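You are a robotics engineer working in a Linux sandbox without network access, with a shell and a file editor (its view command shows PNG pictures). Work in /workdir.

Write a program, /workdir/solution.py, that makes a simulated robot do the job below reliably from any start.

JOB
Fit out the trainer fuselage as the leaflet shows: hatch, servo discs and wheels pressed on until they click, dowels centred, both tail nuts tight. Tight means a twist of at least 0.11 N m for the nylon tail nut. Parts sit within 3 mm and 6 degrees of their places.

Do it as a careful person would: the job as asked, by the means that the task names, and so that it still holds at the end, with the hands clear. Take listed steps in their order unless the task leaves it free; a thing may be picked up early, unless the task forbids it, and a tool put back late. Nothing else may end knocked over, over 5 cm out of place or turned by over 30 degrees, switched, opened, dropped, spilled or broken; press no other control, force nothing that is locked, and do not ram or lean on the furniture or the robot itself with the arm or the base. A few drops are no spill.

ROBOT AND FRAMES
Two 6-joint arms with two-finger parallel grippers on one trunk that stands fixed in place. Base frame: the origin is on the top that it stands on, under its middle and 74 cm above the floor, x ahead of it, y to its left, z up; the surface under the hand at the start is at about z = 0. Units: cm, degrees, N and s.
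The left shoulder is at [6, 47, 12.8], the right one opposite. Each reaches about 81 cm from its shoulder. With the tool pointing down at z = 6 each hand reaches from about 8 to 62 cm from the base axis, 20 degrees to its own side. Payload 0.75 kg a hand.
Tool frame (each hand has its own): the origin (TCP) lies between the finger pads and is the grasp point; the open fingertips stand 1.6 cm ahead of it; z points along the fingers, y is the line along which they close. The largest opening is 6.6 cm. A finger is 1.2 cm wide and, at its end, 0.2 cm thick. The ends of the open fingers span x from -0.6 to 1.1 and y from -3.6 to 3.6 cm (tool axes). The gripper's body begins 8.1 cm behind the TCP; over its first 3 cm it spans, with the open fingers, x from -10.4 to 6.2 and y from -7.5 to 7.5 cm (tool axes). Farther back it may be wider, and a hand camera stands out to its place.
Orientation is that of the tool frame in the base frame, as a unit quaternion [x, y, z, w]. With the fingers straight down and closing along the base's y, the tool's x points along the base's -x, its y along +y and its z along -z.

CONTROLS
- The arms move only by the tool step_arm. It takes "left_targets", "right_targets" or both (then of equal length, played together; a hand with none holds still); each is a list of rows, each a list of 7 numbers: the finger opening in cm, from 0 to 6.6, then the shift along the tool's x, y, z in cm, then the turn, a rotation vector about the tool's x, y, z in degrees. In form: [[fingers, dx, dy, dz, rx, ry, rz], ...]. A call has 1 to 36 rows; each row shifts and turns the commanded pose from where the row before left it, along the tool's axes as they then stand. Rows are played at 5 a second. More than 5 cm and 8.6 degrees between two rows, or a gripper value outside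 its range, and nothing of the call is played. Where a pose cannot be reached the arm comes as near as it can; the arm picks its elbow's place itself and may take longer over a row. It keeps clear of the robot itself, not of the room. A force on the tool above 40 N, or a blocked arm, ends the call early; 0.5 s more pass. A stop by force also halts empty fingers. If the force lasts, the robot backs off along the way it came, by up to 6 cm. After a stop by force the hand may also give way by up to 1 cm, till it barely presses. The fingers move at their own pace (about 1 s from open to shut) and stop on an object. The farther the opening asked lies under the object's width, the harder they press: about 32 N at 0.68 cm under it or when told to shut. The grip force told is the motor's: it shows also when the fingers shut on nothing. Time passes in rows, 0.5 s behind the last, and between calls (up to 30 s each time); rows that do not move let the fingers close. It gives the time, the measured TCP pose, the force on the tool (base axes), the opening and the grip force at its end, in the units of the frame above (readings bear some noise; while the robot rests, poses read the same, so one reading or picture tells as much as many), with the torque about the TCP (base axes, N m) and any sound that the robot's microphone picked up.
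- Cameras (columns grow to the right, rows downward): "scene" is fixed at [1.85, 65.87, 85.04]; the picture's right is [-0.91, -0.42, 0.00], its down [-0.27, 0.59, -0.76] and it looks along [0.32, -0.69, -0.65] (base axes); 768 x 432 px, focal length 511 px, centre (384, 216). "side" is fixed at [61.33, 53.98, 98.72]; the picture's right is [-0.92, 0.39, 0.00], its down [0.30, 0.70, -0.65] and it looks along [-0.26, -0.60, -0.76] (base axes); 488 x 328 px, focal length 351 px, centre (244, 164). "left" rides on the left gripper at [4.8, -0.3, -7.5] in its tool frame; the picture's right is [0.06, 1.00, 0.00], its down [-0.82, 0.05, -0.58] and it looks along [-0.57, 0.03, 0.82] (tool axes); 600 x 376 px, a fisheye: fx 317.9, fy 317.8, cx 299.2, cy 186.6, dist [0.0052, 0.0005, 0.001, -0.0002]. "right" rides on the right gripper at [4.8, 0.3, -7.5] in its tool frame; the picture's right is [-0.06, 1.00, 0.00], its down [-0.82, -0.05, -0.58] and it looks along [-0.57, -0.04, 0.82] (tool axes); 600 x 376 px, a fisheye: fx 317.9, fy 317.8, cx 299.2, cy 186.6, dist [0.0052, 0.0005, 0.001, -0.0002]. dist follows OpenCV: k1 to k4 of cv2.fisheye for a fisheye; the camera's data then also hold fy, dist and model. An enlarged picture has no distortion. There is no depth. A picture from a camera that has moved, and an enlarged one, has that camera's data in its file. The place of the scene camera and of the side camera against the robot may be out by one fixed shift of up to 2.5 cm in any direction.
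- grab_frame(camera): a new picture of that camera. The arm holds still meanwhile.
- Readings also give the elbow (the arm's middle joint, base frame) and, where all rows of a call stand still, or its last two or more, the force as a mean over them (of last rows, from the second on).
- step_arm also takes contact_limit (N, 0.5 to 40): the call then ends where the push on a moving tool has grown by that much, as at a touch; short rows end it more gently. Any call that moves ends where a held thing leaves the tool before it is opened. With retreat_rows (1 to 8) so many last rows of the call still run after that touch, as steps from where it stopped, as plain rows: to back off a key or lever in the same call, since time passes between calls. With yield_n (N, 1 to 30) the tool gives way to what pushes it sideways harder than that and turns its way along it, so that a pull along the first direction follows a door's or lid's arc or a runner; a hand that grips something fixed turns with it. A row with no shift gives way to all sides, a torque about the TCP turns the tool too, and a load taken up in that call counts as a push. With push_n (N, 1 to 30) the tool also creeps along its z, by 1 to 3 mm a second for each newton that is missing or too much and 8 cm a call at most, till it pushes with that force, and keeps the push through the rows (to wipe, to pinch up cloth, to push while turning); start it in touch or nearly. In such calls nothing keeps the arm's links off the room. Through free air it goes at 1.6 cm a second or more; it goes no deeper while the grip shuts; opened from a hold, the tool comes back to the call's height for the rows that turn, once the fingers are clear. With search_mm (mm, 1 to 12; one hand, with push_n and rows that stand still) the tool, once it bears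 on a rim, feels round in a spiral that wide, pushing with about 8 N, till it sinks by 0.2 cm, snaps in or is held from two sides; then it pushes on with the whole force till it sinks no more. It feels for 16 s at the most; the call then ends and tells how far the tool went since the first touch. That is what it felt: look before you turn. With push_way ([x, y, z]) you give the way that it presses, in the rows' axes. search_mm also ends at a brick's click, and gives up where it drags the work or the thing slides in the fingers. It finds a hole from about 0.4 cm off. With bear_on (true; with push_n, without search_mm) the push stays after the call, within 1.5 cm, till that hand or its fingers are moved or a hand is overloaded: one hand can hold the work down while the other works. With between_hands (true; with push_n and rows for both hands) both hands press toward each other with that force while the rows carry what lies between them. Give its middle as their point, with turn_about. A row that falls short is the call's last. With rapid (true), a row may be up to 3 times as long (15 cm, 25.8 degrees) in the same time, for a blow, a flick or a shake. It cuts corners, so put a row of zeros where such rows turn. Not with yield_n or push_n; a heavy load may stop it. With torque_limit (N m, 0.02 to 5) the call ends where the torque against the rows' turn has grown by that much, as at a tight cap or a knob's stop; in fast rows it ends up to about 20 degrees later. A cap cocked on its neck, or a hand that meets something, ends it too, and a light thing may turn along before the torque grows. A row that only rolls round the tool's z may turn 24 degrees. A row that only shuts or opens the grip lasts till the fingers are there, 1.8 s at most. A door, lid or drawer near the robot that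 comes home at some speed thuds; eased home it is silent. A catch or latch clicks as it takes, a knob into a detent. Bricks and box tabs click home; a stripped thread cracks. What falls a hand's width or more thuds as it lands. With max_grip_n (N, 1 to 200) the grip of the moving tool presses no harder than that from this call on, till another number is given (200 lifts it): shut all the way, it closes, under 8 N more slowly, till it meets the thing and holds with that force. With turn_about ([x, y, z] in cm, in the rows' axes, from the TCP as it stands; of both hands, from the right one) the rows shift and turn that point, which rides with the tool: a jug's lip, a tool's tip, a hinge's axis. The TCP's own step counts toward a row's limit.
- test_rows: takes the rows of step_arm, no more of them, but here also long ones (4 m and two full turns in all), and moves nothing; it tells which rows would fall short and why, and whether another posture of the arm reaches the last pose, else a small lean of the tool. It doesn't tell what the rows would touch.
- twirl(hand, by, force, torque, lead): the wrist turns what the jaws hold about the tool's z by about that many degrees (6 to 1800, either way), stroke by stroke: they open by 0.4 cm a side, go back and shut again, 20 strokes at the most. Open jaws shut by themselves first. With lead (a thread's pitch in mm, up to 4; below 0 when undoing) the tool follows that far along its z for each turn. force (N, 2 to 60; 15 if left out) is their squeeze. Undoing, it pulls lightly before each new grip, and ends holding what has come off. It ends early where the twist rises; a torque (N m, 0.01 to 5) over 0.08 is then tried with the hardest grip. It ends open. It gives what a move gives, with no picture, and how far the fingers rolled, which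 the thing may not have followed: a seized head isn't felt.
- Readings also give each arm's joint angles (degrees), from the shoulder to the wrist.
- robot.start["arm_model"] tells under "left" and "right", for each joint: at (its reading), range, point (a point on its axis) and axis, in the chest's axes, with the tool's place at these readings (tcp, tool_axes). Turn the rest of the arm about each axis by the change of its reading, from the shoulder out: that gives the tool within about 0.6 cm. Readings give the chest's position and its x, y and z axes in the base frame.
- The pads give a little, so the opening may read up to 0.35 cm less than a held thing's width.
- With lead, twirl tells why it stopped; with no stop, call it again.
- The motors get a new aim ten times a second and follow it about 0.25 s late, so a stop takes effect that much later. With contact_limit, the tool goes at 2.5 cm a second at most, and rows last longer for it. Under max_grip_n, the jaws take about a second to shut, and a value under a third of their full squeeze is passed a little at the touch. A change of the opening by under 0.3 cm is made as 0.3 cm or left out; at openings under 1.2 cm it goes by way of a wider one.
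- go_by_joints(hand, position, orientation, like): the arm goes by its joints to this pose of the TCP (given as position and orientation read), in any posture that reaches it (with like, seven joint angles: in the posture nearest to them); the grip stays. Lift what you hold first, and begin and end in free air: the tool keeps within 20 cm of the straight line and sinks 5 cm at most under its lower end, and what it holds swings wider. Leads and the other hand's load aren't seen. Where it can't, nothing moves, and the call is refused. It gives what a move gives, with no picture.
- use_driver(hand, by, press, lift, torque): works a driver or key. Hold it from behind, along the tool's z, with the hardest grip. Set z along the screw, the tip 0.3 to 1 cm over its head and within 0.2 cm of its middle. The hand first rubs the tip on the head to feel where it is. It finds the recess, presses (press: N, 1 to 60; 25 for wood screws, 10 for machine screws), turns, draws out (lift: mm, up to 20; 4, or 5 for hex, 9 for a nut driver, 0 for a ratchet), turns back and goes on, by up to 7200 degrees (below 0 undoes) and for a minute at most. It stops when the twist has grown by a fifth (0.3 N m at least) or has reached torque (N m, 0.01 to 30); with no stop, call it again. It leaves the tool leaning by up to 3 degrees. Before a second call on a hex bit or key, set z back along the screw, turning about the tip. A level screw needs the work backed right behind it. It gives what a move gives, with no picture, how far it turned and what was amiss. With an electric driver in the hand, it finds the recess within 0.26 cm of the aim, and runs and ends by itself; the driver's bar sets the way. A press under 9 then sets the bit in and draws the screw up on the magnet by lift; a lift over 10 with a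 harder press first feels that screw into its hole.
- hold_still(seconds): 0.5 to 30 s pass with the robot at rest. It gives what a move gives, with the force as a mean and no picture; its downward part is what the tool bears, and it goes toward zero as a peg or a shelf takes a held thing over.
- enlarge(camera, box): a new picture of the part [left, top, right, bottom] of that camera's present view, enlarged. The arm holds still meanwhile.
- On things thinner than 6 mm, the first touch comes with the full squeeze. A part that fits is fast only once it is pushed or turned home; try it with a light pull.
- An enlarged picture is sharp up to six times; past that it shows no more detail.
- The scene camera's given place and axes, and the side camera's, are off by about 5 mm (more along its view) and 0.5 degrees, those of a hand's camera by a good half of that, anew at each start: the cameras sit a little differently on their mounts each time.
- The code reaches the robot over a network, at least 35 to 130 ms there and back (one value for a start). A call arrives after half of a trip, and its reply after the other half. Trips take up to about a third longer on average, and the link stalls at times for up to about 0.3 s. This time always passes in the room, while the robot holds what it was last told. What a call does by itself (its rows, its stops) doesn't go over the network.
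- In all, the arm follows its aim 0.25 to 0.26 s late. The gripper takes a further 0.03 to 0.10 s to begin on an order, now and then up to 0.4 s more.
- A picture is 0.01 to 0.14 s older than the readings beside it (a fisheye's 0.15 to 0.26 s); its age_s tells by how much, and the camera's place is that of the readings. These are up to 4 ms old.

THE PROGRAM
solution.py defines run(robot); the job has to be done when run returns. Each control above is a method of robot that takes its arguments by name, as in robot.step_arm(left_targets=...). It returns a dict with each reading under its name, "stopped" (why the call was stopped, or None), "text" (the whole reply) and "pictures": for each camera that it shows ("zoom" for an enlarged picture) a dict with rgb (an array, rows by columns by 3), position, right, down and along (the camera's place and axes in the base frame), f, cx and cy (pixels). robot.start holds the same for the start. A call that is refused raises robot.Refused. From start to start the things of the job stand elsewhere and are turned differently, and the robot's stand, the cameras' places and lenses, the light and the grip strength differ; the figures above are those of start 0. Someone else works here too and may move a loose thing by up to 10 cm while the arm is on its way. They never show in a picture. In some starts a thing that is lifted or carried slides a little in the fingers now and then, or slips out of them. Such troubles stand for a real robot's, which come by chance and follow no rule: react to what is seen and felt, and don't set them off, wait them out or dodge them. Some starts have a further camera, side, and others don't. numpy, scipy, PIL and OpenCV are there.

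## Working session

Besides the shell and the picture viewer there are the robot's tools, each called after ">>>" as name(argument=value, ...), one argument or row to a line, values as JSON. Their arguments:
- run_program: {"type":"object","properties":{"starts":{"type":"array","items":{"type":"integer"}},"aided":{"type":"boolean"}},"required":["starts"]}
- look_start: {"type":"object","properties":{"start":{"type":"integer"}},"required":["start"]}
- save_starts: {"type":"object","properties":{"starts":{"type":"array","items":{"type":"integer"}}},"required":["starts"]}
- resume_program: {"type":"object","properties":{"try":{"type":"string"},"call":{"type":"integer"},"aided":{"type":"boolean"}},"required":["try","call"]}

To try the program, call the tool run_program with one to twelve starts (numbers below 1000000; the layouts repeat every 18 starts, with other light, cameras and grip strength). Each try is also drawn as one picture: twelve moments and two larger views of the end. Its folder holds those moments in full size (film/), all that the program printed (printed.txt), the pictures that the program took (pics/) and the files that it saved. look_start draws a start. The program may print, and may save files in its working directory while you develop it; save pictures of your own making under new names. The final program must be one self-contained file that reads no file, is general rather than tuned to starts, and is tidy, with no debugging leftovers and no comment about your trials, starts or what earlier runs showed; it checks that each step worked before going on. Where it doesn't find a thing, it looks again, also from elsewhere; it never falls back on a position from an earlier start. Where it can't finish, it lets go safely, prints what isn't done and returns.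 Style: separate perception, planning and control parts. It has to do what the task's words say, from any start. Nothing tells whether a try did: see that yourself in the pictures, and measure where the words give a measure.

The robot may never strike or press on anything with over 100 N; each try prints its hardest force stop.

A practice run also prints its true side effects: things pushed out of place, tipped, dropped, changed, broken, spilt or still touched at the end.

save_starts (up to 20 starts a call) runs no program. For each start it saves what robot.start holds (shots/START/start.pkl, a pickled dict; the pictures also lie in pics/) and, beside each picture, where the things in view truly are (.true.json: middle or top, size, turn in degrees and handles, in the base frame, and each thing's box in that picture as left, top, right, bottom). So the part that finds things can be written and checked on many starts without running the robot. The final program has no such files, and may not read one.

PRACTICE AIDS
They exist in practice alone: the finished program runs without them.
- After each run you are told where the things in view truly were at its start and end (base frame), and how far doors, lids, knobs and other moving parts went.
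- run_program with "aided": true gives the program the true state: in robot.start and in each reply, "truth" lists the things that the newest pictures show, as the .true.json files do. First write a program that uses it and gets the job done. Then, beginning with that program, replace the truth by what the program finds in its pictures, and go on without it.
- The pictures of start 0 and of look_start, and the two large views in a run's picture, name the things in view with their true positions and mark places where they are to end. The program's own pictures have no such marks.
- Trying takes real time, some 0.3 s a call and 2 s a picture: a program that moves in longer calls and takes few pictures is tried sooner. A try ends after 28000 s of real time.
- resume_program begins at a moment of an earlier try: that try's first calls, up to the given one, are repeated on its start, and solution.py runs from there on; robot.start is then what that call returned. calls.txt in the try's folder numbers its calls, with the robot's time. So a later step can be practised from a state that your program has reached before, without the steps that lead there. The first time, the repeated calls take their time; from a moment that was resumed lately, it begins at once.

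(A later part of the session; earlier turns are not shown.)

```bash
cd /workdir; ls; wc -l src/*.py; cat build.sh; cat src/10_geometry.py src/15_arm.py
```

```text
__pycache__
body.py
build.sh
dev
devlib.py
montage.py
pics
runs
shots
solution.py
src
start0
v
   111 src/10_geometry.py
    58 src/15_arm.py
   108 src/20_solids.py
    68 src/30_shapes.py
    83 src/32_parts.py
   208 src/40_fit.py
   175 src/42_detect.py
    95 src/44_calibration.py
   157 src/46_scene.py
    69 src/50_room.py
   160 src/52_grips.py
   280 src/54_plan.py
   190 src/60_hand.py
   219 src/65_insert.py
   345 src/70_job.py
  2326 total
#!/bin/sh
# usage: build.sh [dev files...]
cd /workdir && cat src/*.py "$@" > solution.py && python -m py_compile solution.py && wc -l solution.py
import contextlib
import copy
import itertools

import cv2
import numpy as np
from scipy import ndimage
from scipy.optimize import minimize
from scipy.spatial import ConvexHull
from scipy.spatial.transform import Rotation

# ======================================================================================================
# GEOMETRY  (centimetres and degrees; a pose is a 4 x 4 matrix)
# ======================================================================================================
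UP = np.array([0.0, 0.0, 1.0])
RANDOM = np.random.default_rng(1)


def pose(position=(0, 0, 0), turn=None):
    matrix = np.eye(4)
    matrix[:3, 3] = position
    if turn is not None:
        matrix[:3, :3] = turn
    return matrix


def shift(x=0.0, y=0.0, z=0.0):
    return pose((x, y, z))


def spin(axis, degrees):
    """A turn about "x", "y", "z" or a unit vector."""
    axis = np.eye(3)["xyz".index(axis)] if isinstance(axis, str) else np.asarray(axis, float)
    return pose(turn=turn_matrix(axis * np.radians(degrees)))


def turn_matrix(vector):
    return cv2.Rodrigues(np.asarray(vector, float))[0]


def turn_vector(matrix):
    return Rotation.from_matrix(matrix[:3, :3]).as_rotvec()


def inverse(matrix):
    return pose(-matrix[:3, :3].T @ matrix[:3, 3], matrix[:3, :3].T)


def apply(matrix, points):
    return np.asarray(points, float) @ matrix[:3, :3].T + matrix[:3, 3]


def unit(vector):
    vector = np.asarray(vector, float)
    return vector / np.maximum(np.linalg.norm(vector, axis=-1, keepdims=True), 1e-12)


def circling(way, sizes, step):
    """Vectors of these sizes across a way, each turned on by `step` degrees."""
    first, turns = unit(np.cross(way, [1, 0, 0])), np.radians(step * np.arange(len(sizes)))
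    return sizes[:, None] * (np.outer(np.cos(turns), first) + np.outer(np.sin(turns), np.cross(way, first)))


def angle_between(first, second):
    return np.degrees(np.linalg.norm(turn_vector(inverse(first) @ second)))


def heading(matrix):
    return np.degrees(np.arctan2(matrix[1, 0], matrix[0, 0]))


def lean(matrix):
    return np.degrees(np.arccos(np.clip(matrix[2, 2], -1, 1)))


def wrap(degrees, period=360.0):
    return (degrees + period / 2) % period - period / 2


def blend(first, second, share):
    turn = first[:3, :3] @ turn_matrix(share * turn_vector(inverse(first) @ second))
    return pose(first[:3, 3] + share * (second[:3, 3] - first[:3, 3]), turn)


def twist_pose(twist):
    """The small motion [shift, turn in radians] as a pose."""
    return pose(twist[:3], turn_matrix(twist[3:]))


def pose_twist(matrix):
    return np.r_[matrix[:3, 3], turn_vector(matrix)]


def adjoint(matrix):
    """Carries a twist from a frame into the frame in which that one has this pose."""
    turn, (x, y, z) = matrix[:3, :3], matrix[:3, 3]
    result = np.kron(np.eye(2), turn)
    result[:3, 3:] = np.array([[0, -z, y], [z, 0, -x], [-y, x, 0]]) @ turn
    return result


def doubt(shifts, turns, frame=None):
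    """Covariance of a twist with these deviations (cm, degrees) along and about the axes of a frame."""
    spread = np.r_[np.broadcast_to(shifts, 3), np.radians(np.broadcast_to(turns, 3))]
    root = np.diag(spread) if frame is None else adjoint(frame) * spread
    return root @ root.T


def carried(covariance, frame):
    return adjoint(frame) @ covariance @ adjoint(frame).T



# ======================================================================================================
# KINEMATICS
# ======================================================================================================
class Kinematics:
    """Waist, shoulder, elbow and a roll-pitch-roll wrist, with the lengths and limits of the robot's arm model."""

    def __init__(self, start, side):
        model, joints = start["arm_model"][side], [0, 1, 3, 4, 5, 6]
        points = np.array(model["point"])
        upper = points[3] - points[1]
        self.shoulder = points[1] + [0, 0, start["chest position"][2]]
        self.lengths = np.linalg.norm([upper, points[5] - points[3], model["tcp"] - points[5]], axis=1)
        self.bend = np.degrees(np.arctan2(np.cross(UP, upper) @ model["axis"][1], upper[2])) - model["at"][1]
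        self.limits = np.array(model["range"])[joints]

    def frames(self, joints):
        """The frames of the six joints, then the tool's."""
        upper = self.lengths[0] * np.array([np.sin(np.radians(self.bend)), 0, np.cos(np.radians(self.bend))])
        links = [self.shoulder, 0 * UP, upper, self.lengths[1] * UP, 0 * UP, 0 * UP]
        frames = [np.eye(4)]
        for link, axis, angle in zip(links, "zyyzyz", joints):
            frames.append(frames[-1] @ pose(link) @ spin(axis, angle))
        return frames[1:] + [frames[-1] @ shift(z=self.lengths[2])]

    def tool(self, joints):
        return self.frames(joints)[-1]

    def twists(self, joints):
        """The motion of the tool, as a twist in the base frame, for one degree of each joint (columns)."""
        axes = [(frame[:3, 3], frame[:3, "xyz".index(axis)]) for frame, axis in zip(self.frames(joints), "zyyzyz")]
        return np.radians([np.r_[np.cross(point, axis), axis] for point, axis in axes]).T

    def solve(self, tools):
        """Joint angles for tool poses, with the elbow up and the wrist bent down; NaN where they are too far."""
        upper, fore, hand = self.lengths
        x, y, z = np.moveaxis(tools[..., :3, 3] - hand * tools[..., :3, 2] - self.shoulder, -1, 0)
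        waist, distance = np.arctan2(y, x), np.sqrt(x * x + y * y + z * z)
        with np.errstate(invalid="ignore"):
            fold = np.arccos((distance ** 2 - upper ** 2 - fore ** 2) / (2 * upper * fore))
        raised = np.arctan2(np.hypot(x, y), z) - np.arctan2(fore * np.sin(fold), upper + fore * np.cos(fold))
        c, s, cp, sp = np.cos(waist), np.sin(waist), np.cos(raised + fold), np.sin(raised + fold)
        forearm = np.moveaxis(np.array([[c * cp, s * cp, -sp], [-s, c, 0 * c], [c * sp, s * sp, cp]]), (0, 1), (-2, -1))
        w = forearm @ tools[..., :3, :3]
        wrist = np.arctan2(w[..., 1, 2], w[..., 0, 2]), np.arccos(w[..., 2, 2].clip(-1, 1)), np.arctan2(w[..., 2, 1], -w[..., 2, 0])
        return np.degrees(np.stack([waist, raised, fold, *wrist], axis=-1)) + [0, -self.bend, self.bend, 0, 0, 0]

    @staticmethod
    def sweep(first, second):
        """Roughly how many centimetres the hand travels between two sets of joint angles."""
        return np.linalg.norm((second - first) * [0.85, 0.85, 0.7, 0.35, 0.35, 0.2])

    def slack(self, joints):
        """Degrees left to the nearest joint limit, stretched elbow or straight wrist; below zero out of reach."""
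        low = np.maximum(self.limits[:, 0], [-110, -180, self.bend + 12, -110, 14, -180])
        high = np.minimum(self.limits[:, 1], [110, 180, 165, 110, 180, 180])
        return np.nan_to_num(np.minimum(joints - low, high - joints).min(-1), nan=-90)
```

```bash
cd /workdir; cat src/52_grips.py src/54_plan.py
```

```text
# ======================================================================================================
# PLANNING: how parts are held and where they go
# ======================================================================================================
MAX_OPENING, NUT_OPENING = 6.6, 2.7


class Grip:
    """A pose of the tool in a part's frame. The fingertips go `depth` past the point; they close along the part's y
    turned by `yaw`, and the tool is tilted about that line. `cost` tells how much less sure the hold is."""

    def __init__(self, point, yaw, tilt, width, depth=0.0, cost=0.0, aside=0.3):
        self.tool = pose(point) @ spin("z", yaw) @ spin("y", 180 - tilt) @ shift(-aside, 0, depth - 1.6)
        self.width, self.cost = width, cost + (tilt / 45) ** 2
        self.open, self.loose = min(MAX_OPENING, width + 1.6), min(MAX_OPENING, max(width + 0.7, 1.3))

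    def squared(self, hold):
        """The pads square a part up as they shut: it stays off its due pose only along them and about the line between them."""
        twist = pose_twist(inverse(PADS) @ hold @ self.tool @ PADS) * [1, 0, 1, 0, 1, 0]
        return PADS @ twist_pose(twist) @ inverse(PADS) @ inverse(self.tool)


def upright_grips(point, yaw, width, steepest=45, cost=0.0):
    """Grips from above, either way round, with the lowest corner of the fingertips at the point's height."""
    return [Grip(point + 0.5 * abs(np.sin(np.radians(tilt))) * UP, yaw + turn, tilt, width, cost=cost)
            for turn in (0, 180) for tilt in np.arange(-steepest, steepest + 1, 7.5)]


def tailplane_grips():
    """Across the chord, near either tip."""
    return [Grip((x, side * y, 0.3), yaw, tilt, width, depth, cost + 0.75 - depth)
            for x, y, width, cost in ((-0.62, 9.5, 5.95, 0), (-0.75, 11, 5.7, 0.5)) for side in (1, -1) for yaw in (90, 270)
            for tilt in (-30, -15, 0, 15, 30) for depth in (0.75, 0.15)]


def fin_grips():
    """By its faces, low or high; or, with less of a hold, by its edges near the top or by an end of its foot."""
    return (upright_grips((-0.5, 0, 4.0), 0, FIN_THICKNESS, 60) + upright_grips((-1.8, 0, 7.5), 0, FIN_THICKNESS, 60, 0.5)
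            + upright_grips((-1.9, 0, 8.4), 90, 4.9, 52.5, 5)
            + [Grip((0, side * 3.3, 0.3), 90 + turn, side * way * tilt, 4.0, 0, 6)
               for side in (1, -1) for turn, way in ((0, -1), (180, 1)) for tilt in (22.5, 30, 37.5, 45, 52.5)])


def nut_grip(tilt):
    """The lowest corner of the fingertips stays just above the nut's foot, and passes it the more the tool leans."""
    sine, cosine = np.sin(np.radians(tilt)), np.cos(np.radians(tilt))
    return Grip((0.5 * sine * abs(sine), 0, 0.75), 0, tilt, 1.8, (0.52 - 0.5 * abs(sine)) / cosine)


GRIPS = {
    TANK: upright_grips((0, 0, 2.4), 0, 4.0),
    HATCH: upright_grips((0, 0, 1.15), 0, 1.6) + upright_grips((0, 0, 1.15), 90, 3.4, 37.5, 0.3),
    PACK: upright_grips((0, 0, 1.9), 90, 3.0),
    RECEIVER: upright_grips((0, 0, 1.0), 90, 2.8),
    SERVO: upright_grips((0, 0, 2.75), 90, 2.0),
    DISC: upright_grips((0, 0, 0.15), 0, 2.4, 30),
    DOWEL: [Grip((0, 5.2, 0), 270, tilt, 0.6, 0.5) for tilt in range(0, 61, 10)],
    TAILPLANE: tailplane_grips(),
    FIN: fin_grips(),
    NUT: [nut_grip(tilt) for tilt in range(-60, 61, 5)],
    WHEEL: [Grip((0, 0, 0), 90, tilt, 2 * WHEEL_RADIUS, 0.2) for tilt in (-16, -8, *range(0, 13, 2), 16)],
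}
GRIPS = {kind: [grip for grip in grips if Room(kind.solids).gap(moved_balls(grip.tool, BODY_BALLS), 1) > 0.4]
         for kind, grips in GRIPS.items()}
POKES = [grip for yaw in range(0, 180, 15) for grip in upright_grips((0, 0, -0.25), yaw, 0)]


def likenesses(kind):
    """The turns of a round part after which it is as it was."""
    if kind in (DOWEL, WHEEL):
        return np.array([spin("z", flip) @ spin("y", roll) for flip in (0, 180) for roll in range(-72, 73, 3 if kind is WHEEL else 72)])
    return np.array([spin("z", turn) for turn in range(0, 360, 360 if kind.period else 15)])


class Gate:
    """A narrow place that a part enters when it is `before` short of its seat. It finds its way in if its `points`
    come within `capture` of their places; with a `pivot` it can only be swung about that."""

    def __init__(self, before, capture, points=((0, 0, 0),), pivot=None):
        self.before, self.capture, self.points, self.pivot = before, capture, np.array(points, float), pivot


class Seat:
    """A part's place. It is in the open from `clear` before it, goes in along `way` through a gate and perhaps a
    `second` one, and may have to be pressed, with up to `clicks` newtons, till it clicks. It is let go `short` of its place."""

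    def __init__(self, name, kind, position, gate, clear, way=-UP, clicks=0, short=0.0, second=None):
        self.name, self.kind, self.pose, self.way = name, kind, pose(position), np.array(way, float)
        self.gate, self.second, self.depth, self.clear, self.clicks, self.short = gate, second, gate.before, clear, clicks, short

    @classmethod
    def spot(cls, kind, where):
        """A place to put a part down for a while."""
        seat = cls("spot", kind, (0, 0, 0), Gate(0, 0.4), 2.5)
        seat.pose = where
        return seat

    def before(self, distance):
        return pose(-distance * self.way)

    def shortfall(self, where):
        """How far a part at this pose has yet to go along the way, and how far it is off to the side."""
        apart = apply(self.pose, self.kind.centre) - apply(where, self.kind.centre)
        return apart @ self.way, np.linalg.norm(np.cross(apart, self.way))

    def holds(self, where):
        """Whether a part at this pose is at least partly in."""
        short, aside = self.shortfall(where)
        return -1 - self.depth < short < self.depth - 0.2 and aside < 0.35


def ends(x, y):
    return (x, y, 0), (-x, -y, 0)


SERVO_SEAT, DOWEL_TIP = TRAY - FLANGE, [(0, -DOWEL_HALF_LENGTH, 0)]
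SEATS = [
    Seat("tank", TANK, (-6.85, 0, BAY_FLOOR), Gate(0.7, 0.3, ends(4, 0)), 5.8),
    Seat("hatch", HATCH, (-6.25, 0, RIM - 0.48), Gate(0.48, 0.15, ends(5, 0)), 2.5, clicks=32),
    Seat("battery pack", PACK, (POCKETS[0][0], 0, 9.6), Gate(1.8, 0.2, ends(0, 2.5)), 4.3),
    Seat("receiver", RECEIVER, (POCKETS[1][0], 0, 10.6), Gate(0.8, 0.13, ends(0, 2)), 3.3),
    *[Seat(f"servo {n}", SERVO, (POCKETS[n + 1][0], 0, SERVO_SEAT), Gate(FLANGE, 0.13, ends(0, 2)), 5.0) for n in (1, 2, 3)],
    *[Seat(f"servo disc {n}", DISC, (POCKETS[n + 1][0], SHAFT_Y, SERVO_SEAT + 3.8), Gate(0.4, 0.1), 2.0, clicks=29)
      for n in (1, 2, 3)],
    *[Seat(f"{name} dowel", DOWEL, (x, 0, DOWEL_HEIGHT), Gate(DOWEL_HALF_LENGTH + 4, 0.11, DOWEL_TIP), 11.5, (0, -1, 0),
           second=Gate(DOWEL_HALF_LENGTH - 3.6, 0.11, DOWEL_TIP, (0, 1.6, 0))) for name, x in zip(("front", "rear"), DOWEL_HOLES)],
    Seat("tailplane", TAILPLANE, (STUD_X, 0, TAIL_SEAT), Gate(STUD_TOP - TAIL_SEAT, 0.13, ends(0, STUD_Y)), 3.8),
    Seat("fin", FIN, (STUD_X, 0, TAIL_SEAT + 0.6), Gate(STUD_TOP - TAIL_SEAT - 0.6, 0.13, ends(0, STUD_Y)), 3.2),
    *[Seat(f"{name} tail nut", NUT, (STUD_X, side * STUD_Y, TAIL_SEAT + 1), Gate(STUD_TOP - TAIL_SEAT - 1, 0.11), 2.8, short=0.35)
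      for name, side in zip(SIDES, (1, -1))],
    *[Seat(f"{name} wheel", WHEEL, (AXLE_X, side * (COLLAR_Y + WHEEL_HALF_WIDTH), AXLE_Z),
           Gate(AXLE_END - COLLAR_Y, 0.13, [(0, -side * WHEEL_HALF_WIDTH, 0)]), 2.5, (0, -side, 0), clicks=32)
      for name, side in (("right", -1), ("left", 1))],
]


class Aims:
    """Small offsets at which a gate may truly lie; each try that fails makes those near it less likely."""

    def __init__(self, seat, gate, count=300):
        self.way, self.gate, entry = seat.way, gate, seat.before(gate.before) @ seat.pose
        self.points, across = apply(entry, gate.points), 1 - np.abs(seat.way)
        if gate.pivot is None:
            centre, spread = self.points.mean(0), np.r_[0.11 * across, np.radians(0.9) * seat.way * (len(self.points) > 1)]
        else:
            centre, spread = apply(entry, gate.pivot), np.radians(1.2) * np.eye(6)[5]
        twists = np.vstack([np.zeros(6), RANDOM.normal(size=(count, 6)) * spread])
        self.offsets = [pose(centre) @ twist_pose(twist) @ pose(-centre) for twist in twists]
        self.places, self.chances = np.array([apply(offset, self.points) for offset in self.offsets]), np.ones(count + 1)

    def reach(self, places):
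        apart = np.linalg.norm(np.cross(self.places - places[..., None, :, :], self.way), axis=-1).max(-1)
        return 1 / (1 + (apart / self.gate.capture) ** 4)

    def best(self):
        return self.offsets[np.argmax(self.reach(self.places) @ self.chances) if self.chances.min() < 1 else 0]

    def rule_out(self, offset):
        self.chances *= 1 - 0.85 * self.reach(apply(offset, self.points))


# ======================================================================================================
# PLANNING: grasps, views and routes
# ======================================================================================================
PARKED = {"left": np.array([0, -28, 104, 0, 100, 0.0]), "right": np.array([15, -28, 104, 0, 100, 0.0])}
SKINS = {kind: skin(kind.solids, 0.4 + kind.radius / 15) for kind in KIT}


class Trouble(Exception):
    """Something did not go as planned."""


class Stopped(Trouble):
    """The robot ended a move early."""


class OutOfReach(Trouble):
    def __init__(self):
        super().__init__("out of reach")


class Plan:
    """A hand and a grip, with the poses that the part is deemed to have where it lies and where it goes."""

    def __init__(self, cost, side, grip, thing, lying, seat, seated):
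        self.cost, self.side, self.grip = cost, side, grip
        self.thing, self.lying, self.seat, self.seated = thing, lying, seat, seated

    def pick(self, back=0.0):
        return self.lying @ self.grip.tool @ shift(z=-back)

    def put(self):
        return self.seated @ self.grip.tool


def approach_distance(kind, grip):
    """How far the tool has to draw back for its fingertips to be well clear of the part."""
    points = apply(inverse(grip.tool), SKINS[kind][:, :3])
    return 1.6 - points[np.abs(points[:, 0]) < 2, 2].min() + 2.5


def touching_distance(room, tool, balls, way):
    """How far back along a way a tool has to be for it only just to touch something."""
    back = 4.0
    for step in 2 * 0.5 ** np.arange(8):
        back += step if room.gap(moved_balls(pose(-back * way) @ tool, balls), 0.1) <= 0 else -step
    return back


class Planner:
    def __init__(self, calibration, scene):
        self.calibration, self.scene, self.setbacks = calibration, scene, []

    def room(self, without=None, table=0.0, stands=True):
        """Everything in the way, with the robot's mast and the feet of its arms; the table may be deemed lower."""
        robot = [rod(5.8, "z", (0, 0), (0, 9), "black", sides=12), rod(2.6, "z", (0, 0), (0, 110), "black", sides=8)]
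        robot += [rod(radius, "z", arm.shoulder[:2], (0, top), "black", sides=12)
                  for arm in self.calibration.arms.values() for radius, top in ((11.7, 2.5), (8.5, 15))]
        return Room(placed(BENCH[:1], shift(z=table)) + BENCH[1:] + FUSELAGE.solids + self.scene.solids(without, stands)
                    + placed(robot, inverse(self.calibration.fuselage)))

    def slack(self, side, tools):
        """Degrees left to the joints' limits; the elbow's nearness to the end wall counts as such a limit."""
        arm, joints = self.calibration.arms[side], self.calibration.joints(side, tools)
        way, raised = np.radians(joints[..., 0] - heading(self.calibration.fuselage)), np.radians(joints[..., 1])
        reach = np.minimum(*[(30 * np.sin(raised) + ahead * np.cos(raised)) * np.cos(way) for ahead in (0, 6)])
        room = apply(inverse(self.calibration.fuselage), arm.shoulder)[0] + reach - 2 * np.abs(np.sin(way)) - 4.2 - END_WALL
        return np.fmin(arm.slack(joints), 3 + 8 * (room - 0.3))

    def costs(self, room, stations, openings, least):
        """For each hand the cost of each row of tool poses, by their nearness to joint limits, things and setbacks."""
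        slack = {side: self.slack(side, stations).min(-1) for side in SIDES}
        gaps = np.full(len(stations), -1.0)
        for index in np.nonzero(np.maximum(*slack.values()) > 3)[0]:
            gaps[index] = 1.0
            for tool in stations[index]:
                if gaps[index] > least:
                    gaps[index] = room.hand_gap(tool, openings[index], gaps[index])
        tightness = np.where(gaps > least, 3 * (1 - gaps) ** 3, np.inf)
        costs = {side: tightness + np.where(s > 3, (np.maximum(28 - s, 0) / 11) ** 2, np.inf) for side, s in slack.items()}
        for side, tool in self.setbacks:
            costs[side] += 3 * np.exp(-np.sum(((stations[:, 0] - tool) * [2, 2, 2, 0.25]) ** 2, axis=(1, 2)))
        return costs

    def grip_costs(self, kind, where, room, stations, opening, least):
        """For each hand and grip, the cost and the best of the poses that the part may be deemed to have."""
        poses, grips = where @ likenesses(kind), GRIPS[kind]
        tools = np.array([stations(like @ grip.tool, grip) for grip in grips for like in poses])
        costs = self.costs(room, tools, np.repeat([opening(grip) for grip in grips], len(poses)), least)
        steep = np.degrees(np.arccos(np.clip(-tools[:, 0, 2, 2], -1, 1))) / 90
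        costs = {side: (cost + steep ** 2).reshape(len(grips), -1) for side, cost in costs.items()}
        return {side: (cost.min(1), poses[cost.argmin(1)]) for side, cost in costs.items()}

    def pick_costs(self, thing, where):
        backs = {grip: approach_distance(thing.kind, grip) for grip in GRIPS[thing.kind]}
        stations = lambda tool, grip: [tool, tool @ shift(z=-1.5), tool @ shift(z=-backs[grip]), shift(z=3) @ tool]
        return self.grip_costs(thing.kind, where, self.room(thing, table=-0.8), stations, lambda grip: grip.open, 0.1)

    def seat_costs(self, seat):
        if seat.kind is WHEEL:
            entry = lambda tool, grip: [seat.before(seat.depth) @ tool]
            return self.grip_costs(WHEEL, seat.pose, self.room(), entry, lambda grip: grip.width, -0.6)
        stations = lambda tool, grip: [*(seat.before(before) @ tool for before in (seat.short, seat.depth, seat.clear)),
                                       seat.before(seat.short) @ tool @ shift(z=-2.5)]
        return self.grip_costs(seat.kind, seat.pose, self.room(table=-0.8), stations, lambda grip: grip.loose, -0.12)

    @staticmethod
    def join(thing, picks, seat, seats):
        """The best way to take a thing to a seat with one grip."""
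        plans = [Plan(picks[side][0][n] + seats[side][0][n] + grip.cost, side, grip, thing, picks[side][1][n], seat, seats[side][1][n])
                 for side in SIDES for n, grip in enumerate(GRIPS[thing.kind])]
        return min(plans, key=lambda plan: plan.cost)

    def choose(self, things, seat):
        """The best plan for one of these things; it may take the thing to a spot on the table for a new grip first."""
        seats, picks = self.seat_costs(seat), {thing: self.pick_costs(thing, thing.pose) for thing in things}
        best = min((self.join(thing, picks[thing], seat, seats) for thing in things), key=lambda plan: plan.cost)
        if best.cost > 9 and not seat.kind.stand:
            thing = min(things, key=lambda t: min(cost.min() for cost, _ in picks[t].values()))
            best = self.relay(thing, seat, best.cost - 3) or best
        return best if np.isfinite(best.cost) else None

    def relay(self, thing, seat, least=np.inf):
        """A plan to move a thing to a spot from which it is easily taken to its seat."""
        picks, seats, best = self.pick_costs(thing, thing.pose), self.seat_costs(seat), None
        enough = 2.5 + sum(min(cost.min() for cost, _ in costs.values()) for costs in (picks, seats))
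        for spot in self.free_spots(thing, 30):
            first = self.join(thing, picks, spot, self.seat_costs(spot))
            if first.cost < least:
                total = first.cost + self.join(thing, self.pick_costs(thing, spot.pose), seat, seats).cost
                if total < least:
                    best, least = first, total
            if least < enough:
                break
        return best

    def covered(self, seat):
        """The loose things that will be hard to get at once a seat above them is filled."""
        roof = Room(placed(seat.kind.solids, shift(z=-seat.pose[2, 3]) @ seat.pose))
        return [thing for thing in self.scene.loose
                if thing.kind is not seat.kind and roof.gap(moved_balls(thing.pose, SKINS[thing.kind]), 6) < 6]

    def free_spots(self, thing, count):
        room, spots = self.room(thing, table=-9), []
        for number, (x, y, turn) in enumerate(RANDOM.uniform((-35, 11, -70), (10, 32, 70), (20 * count, 3))):
            spot, gap = Seat.spot(thing.kind, shift(x, y) @ spin("z", turn)), 3 if number < 10 * count else 1.5
            if len(spots) < count and room.gap(moved_balls(spot.pose, SKINS[thing.kind]), gap) >= gap:
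                spots.append(spot)
        return spots

    def nudge(self, thing, seat):
        """How the right hand's shut fingertips can swing one end of the tailplane a step round on its stand, to where there
        is room to grip it: their first and last poses, and the pose that the tailplane is then due to have."""
        seats, room, plate, stands = self.seat_costs(seat), self.room(thing), Room(thing.solids()), Room(self.scene.stands)
        swung = lambda end, distance: (thing.pose @ shift(y=-end * RIB_Y) @ spin("z", -end * np.degrees(distance / (RIB_Y + 10)))
                                       @ shift(y=end * RIB_Y))
        steady = lambda where: all(stands.gap(moved_balls(where, np.array([[x, 0, -1.65, 0]])), 1) < 0 for x in (-1.5, 0.8))
        options = [(self.join(thing, self.pick_costs(thing, swung(end, distance)), seat, seats).cost + 0.5 * abs(distance), end, distance)
                   for end in (1, -1) for distance in (-3.6, -2.6, -1.6, 1.6, 2.6, 3.6, 4.6) if steady(swung(end, distance))]
        for cost, end, distance in sorted(options):
            way, step, stations = np.sign(distance) * thing.pose[:3, 0], min(abs(distance), 2.2), []
            for poke in POKES:
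                tool = thing.pose @ shift(y=10 * end) @ poke.tool
                touch = pose(-touching_distance(plate, tool, hand_balls(0), way) * way) @ tool
                stations.append([pose(move) @ touch for move in (-0.5 * way, step * way + 0.25 * UP, 3 * UP - 0.5 * way)])
            costs = self.costs(room, np.array(stations), np.zeros(len(POKES)), 0.2)["right"] + [poke.cost for poke in POKES]
            if np.isfinite(cost + costs.min()):
                return *stations[costs.argmin()][:2], swung(end, np.sign(distance) * step)
        raise Trouble("it lies where no hand can get at it")

    def swings(self, nut, seat):
        """Clockwise strokes that there is room for round a nut, the best first: the hand, its tool poses, and which of
        these is best to come in by."""
        room, found = self.room(nut), []
        for side, grip in itertools.product(SIDES, GRIPS[NUT]):
            tools = np.array([shift(z=0.1) @ seat.pose @ spin("z", -yaw) @ grip.tool for yaw in range(0, 360, 5)])
            joints = self.calibration.joints(side, tools)
            smooth = np.abs(joints - np.roll(joints, 1, 0)).max(1) < 14
            free = [fine and room.hand_gap(tool, NUT_OPENING, 0.3) > 0.2 for tool, fine in zip(tools, smooth & (self.slack(side, tools) > 4))]
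            counts = [min(np.argmin(np.roll(free, -first)), 25) for first in range(len(tools))]
            if max(counts) > 4:
                found.append((max(counts) - 3 * grip.cost, side, np.roll(tools, -np.argmax(counts), 0)[:max(counts)]))
        for _, side, tools in sorted(found, key=lambda option: -option[0]):
            slacks = self.slack(side, tools @ shift(z=-2.5))
            yield side, tools, np.argmax([min(slack / 20, room.hand_gap(tool, NUT_OPENING, 1)) for tool, slack in zip(tools, slacks)])

    def margin(self, room, side, tool, opening):
        """How far the hand is from things or, by a like measure, from the arm's limits."""
        reach = min(0.55, (self.slack(side, tool) + 8) / 45)
        return room.gap(moved_balls(tool, FINE_BODY_BALLS), room.gap(moved_balls(tool, hand_balls(opening, FINE_FINGER_BALLS)), reach))

    def poise(self, room, side, tool, point, opening, like, spread):
        """Turns a tool about one of its points, no more than is needed to give it room. The search begins with turns
        of about `spread` degrees from the pose `like`."""
        leaning = lambda turn: tool @ pose(point) @ pose(turn=turn_matrix(np.radians(turn))) @ pose(-point)
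        cost = lambda turn: np.sum((turn / (60, 50, 40)) ** 2) - self.margin(room, side, leaning(turn), opening)
        turns = np.degrees(turn_vector(inverse(tool) @ like)) + spread * RANDOM.normal(size=(8 * spread ** 2, 3))
        turn = min(turns, key=cost)
        for size in (2, -1):
            simplex = turn + size * np.vstack([np.zeros(3), turn_matrix(RANDOM.normal(size=3))])
            turn = minimize(cost, turn, method="Nelder-Mead", options=dict(initial_simplex=simplex, xatol=0.15, fatol=0.01)).x
        return leaning(turn)

    def view(self, point, distance, sides=SIDES):
        """A hand and a tool pose whose camera looks down on a point."""
        room, options = self.room(), []
        for side in sides:
            outward = point - apply(inverse(self.calibration.fuselage), self.calibration.arms[side].shoulder)
            for swing, tilt, share in itertools.product((0, -45, 45, -90, 90), range(-10, 51, 10), (1, 0.8)):
                turn = spin("z", np.degrees(np.arctan2(outward[1], outward[0])) + swing) @ spin("y", 180 - tilt)
                tool = pose(point) @ turn @ shift(-4.8, 0, 7.5 - share * distance)
                slack = self.slack(side, tool)
                if slack > 5:
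                    options.append(((tilt / 30) ** 2 + abs(swing) / 90 + 4 * (1 - share) + 5 / slack, side, tool))
        for _, side, tool in sorted(options, key=lambda option: option[0]):
            if self.gap(room, side, self.calibration.joints(side, tool), hand_balls(MAX_OPENING), 2.5) >= 2.5:
                return side, tool
        raise Trouble("no view of that place")

    def gap(self, room, side, joints, balls, most):
        links = self.calibration.links(side, joints)
        most = room.gap(moved_balls(links[-1], balls), most)
        return room.gap(arm_balls(links), room.gap(moved_balls(links[-1], BODY_BALLS), most))

    def freest(self, room, side, start, ways, balls):
        """The first of these ways from pose to pose that takes the hand no nearer to things, or else the best of them."""
        now, ranks = min(self.gap(room, side, self.calibration.joints(side, start), balls, 1) - 0.1, 0.6), []
        for way in ways:
            poses = [blend(first, last, share) for first, last in zip([start, *way], way) for share in (0.25, 0.5, 0.75, 1)]
            path = self.calibration.joints(side, np.array(poses))
            if self.calibration.arms[side].slack(path).min() > -4:
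                ranks.append((min(self.gap(room, side, joints, balls, now) for joints in path), way))
                if ranks[-1][0] >= now:
                    return way
        return max(ranks, key=lambda rank: rank[0], default=(0, [start]))[1]

    def lift(self, side, tool, balls, thing):
        """Straight up or, from under something, a little way up and then out to a side."""
        ways = [[(0, 0, 3.5)], [(0, 0, 2.5)], [(0, 0, 1.5)]]
        ways[2:2] = [[(0, 0, 0.7), (x, y, 0.8), (x, y, 3)] for x, y, _ in circling(UP, np.repeat([1.5, 3], 8), 45)]
        return self.freest(self.room(thing, -9, False), side, tool, [[pose(move) @ tool for move in way] for way in ways], balls)

    def withdrawal(self, side, tool, balls, distance):
        ways = [[goal] for share in (1, 0.6, 0.3) for goal in (tool @ shift(z=-share * distance), shift(z=share * distance) @ tool)]
        return self.freest(self.room(), side, tool, ways, balls)

    def route(self, side, start, goal, balls, without=None):
        """Joint readings from start to goal by a few corners; the margin to things grows from both ends."""
        room, arm = self.room(without), self.calibration.arms[side]
        ends = [(joints, self.gap(room, side, joints, balls, 3)) for joints in (start, goal)]

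        def free(first, last, margin):
            count = int(arm.sweep(first, last) / 1.2) + 2
            for joints in np.linspace(first, last, count)[np.argsort(np.arange(count) * 0.618 % 1)]:
                wanted = min(margin, *(gap - 0.15 + 0.08 * margin * arm.sweep(joints, end) for end, gap in ends))
                if self.gap(room, side, joints, balls, wanted) < wanted - 1e-6:
                    return False
            return True

        def branches(path, margin):
            end = path[-1]
            moves = [np.array([0, -lift, fold * lift, 0, (1 - fold) * lift * level, 0])
                     for lift in (5, 10, 17, 25, 35) for fold, level in ((0, 0), (0.5, 0), (0, 1))]
            moves += list(RANDOM.normal((0, -12, 0, 0, 0, 0), (9, 8, 12, 8, 12, 12), (70, 6)) * np.linspace(1, 0.2, 70)[:, None])
            found = (path + [end + move] for move in moves
                     if arm.slack(end + move) > min(3, arm.slack(end)) and free(end, end + move, margin))
            return list(itertools.islice(found, 12))

        trees = [[start]], [[goal]]
        for margin, afresh in ((2.5, True), (1.5, True), (0.8, True), (0.3, True), (0.3, False), (0.3, False)):
            if afresh and free(start, goal, margin):
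                return [start, goal]
            trees = [tree[:1] + [longer for path in (tree[:1] if afresh else tree[-3:]) for longer in branches(path, margin)]
                     for tree in trees]
            pairs = sorted(itertools.product(*trees), key=lambda p: sum(map(arm.sweep, p[0] + p[1][::-1], p[0][1:] + p[1][::-1])))
            for first, last in pairs[::1 + len(pairs) // 300]:
                if free(first[-1], last[-1], margin):
                    return first + last[::-1]
        raise Trouble("no free route")
```

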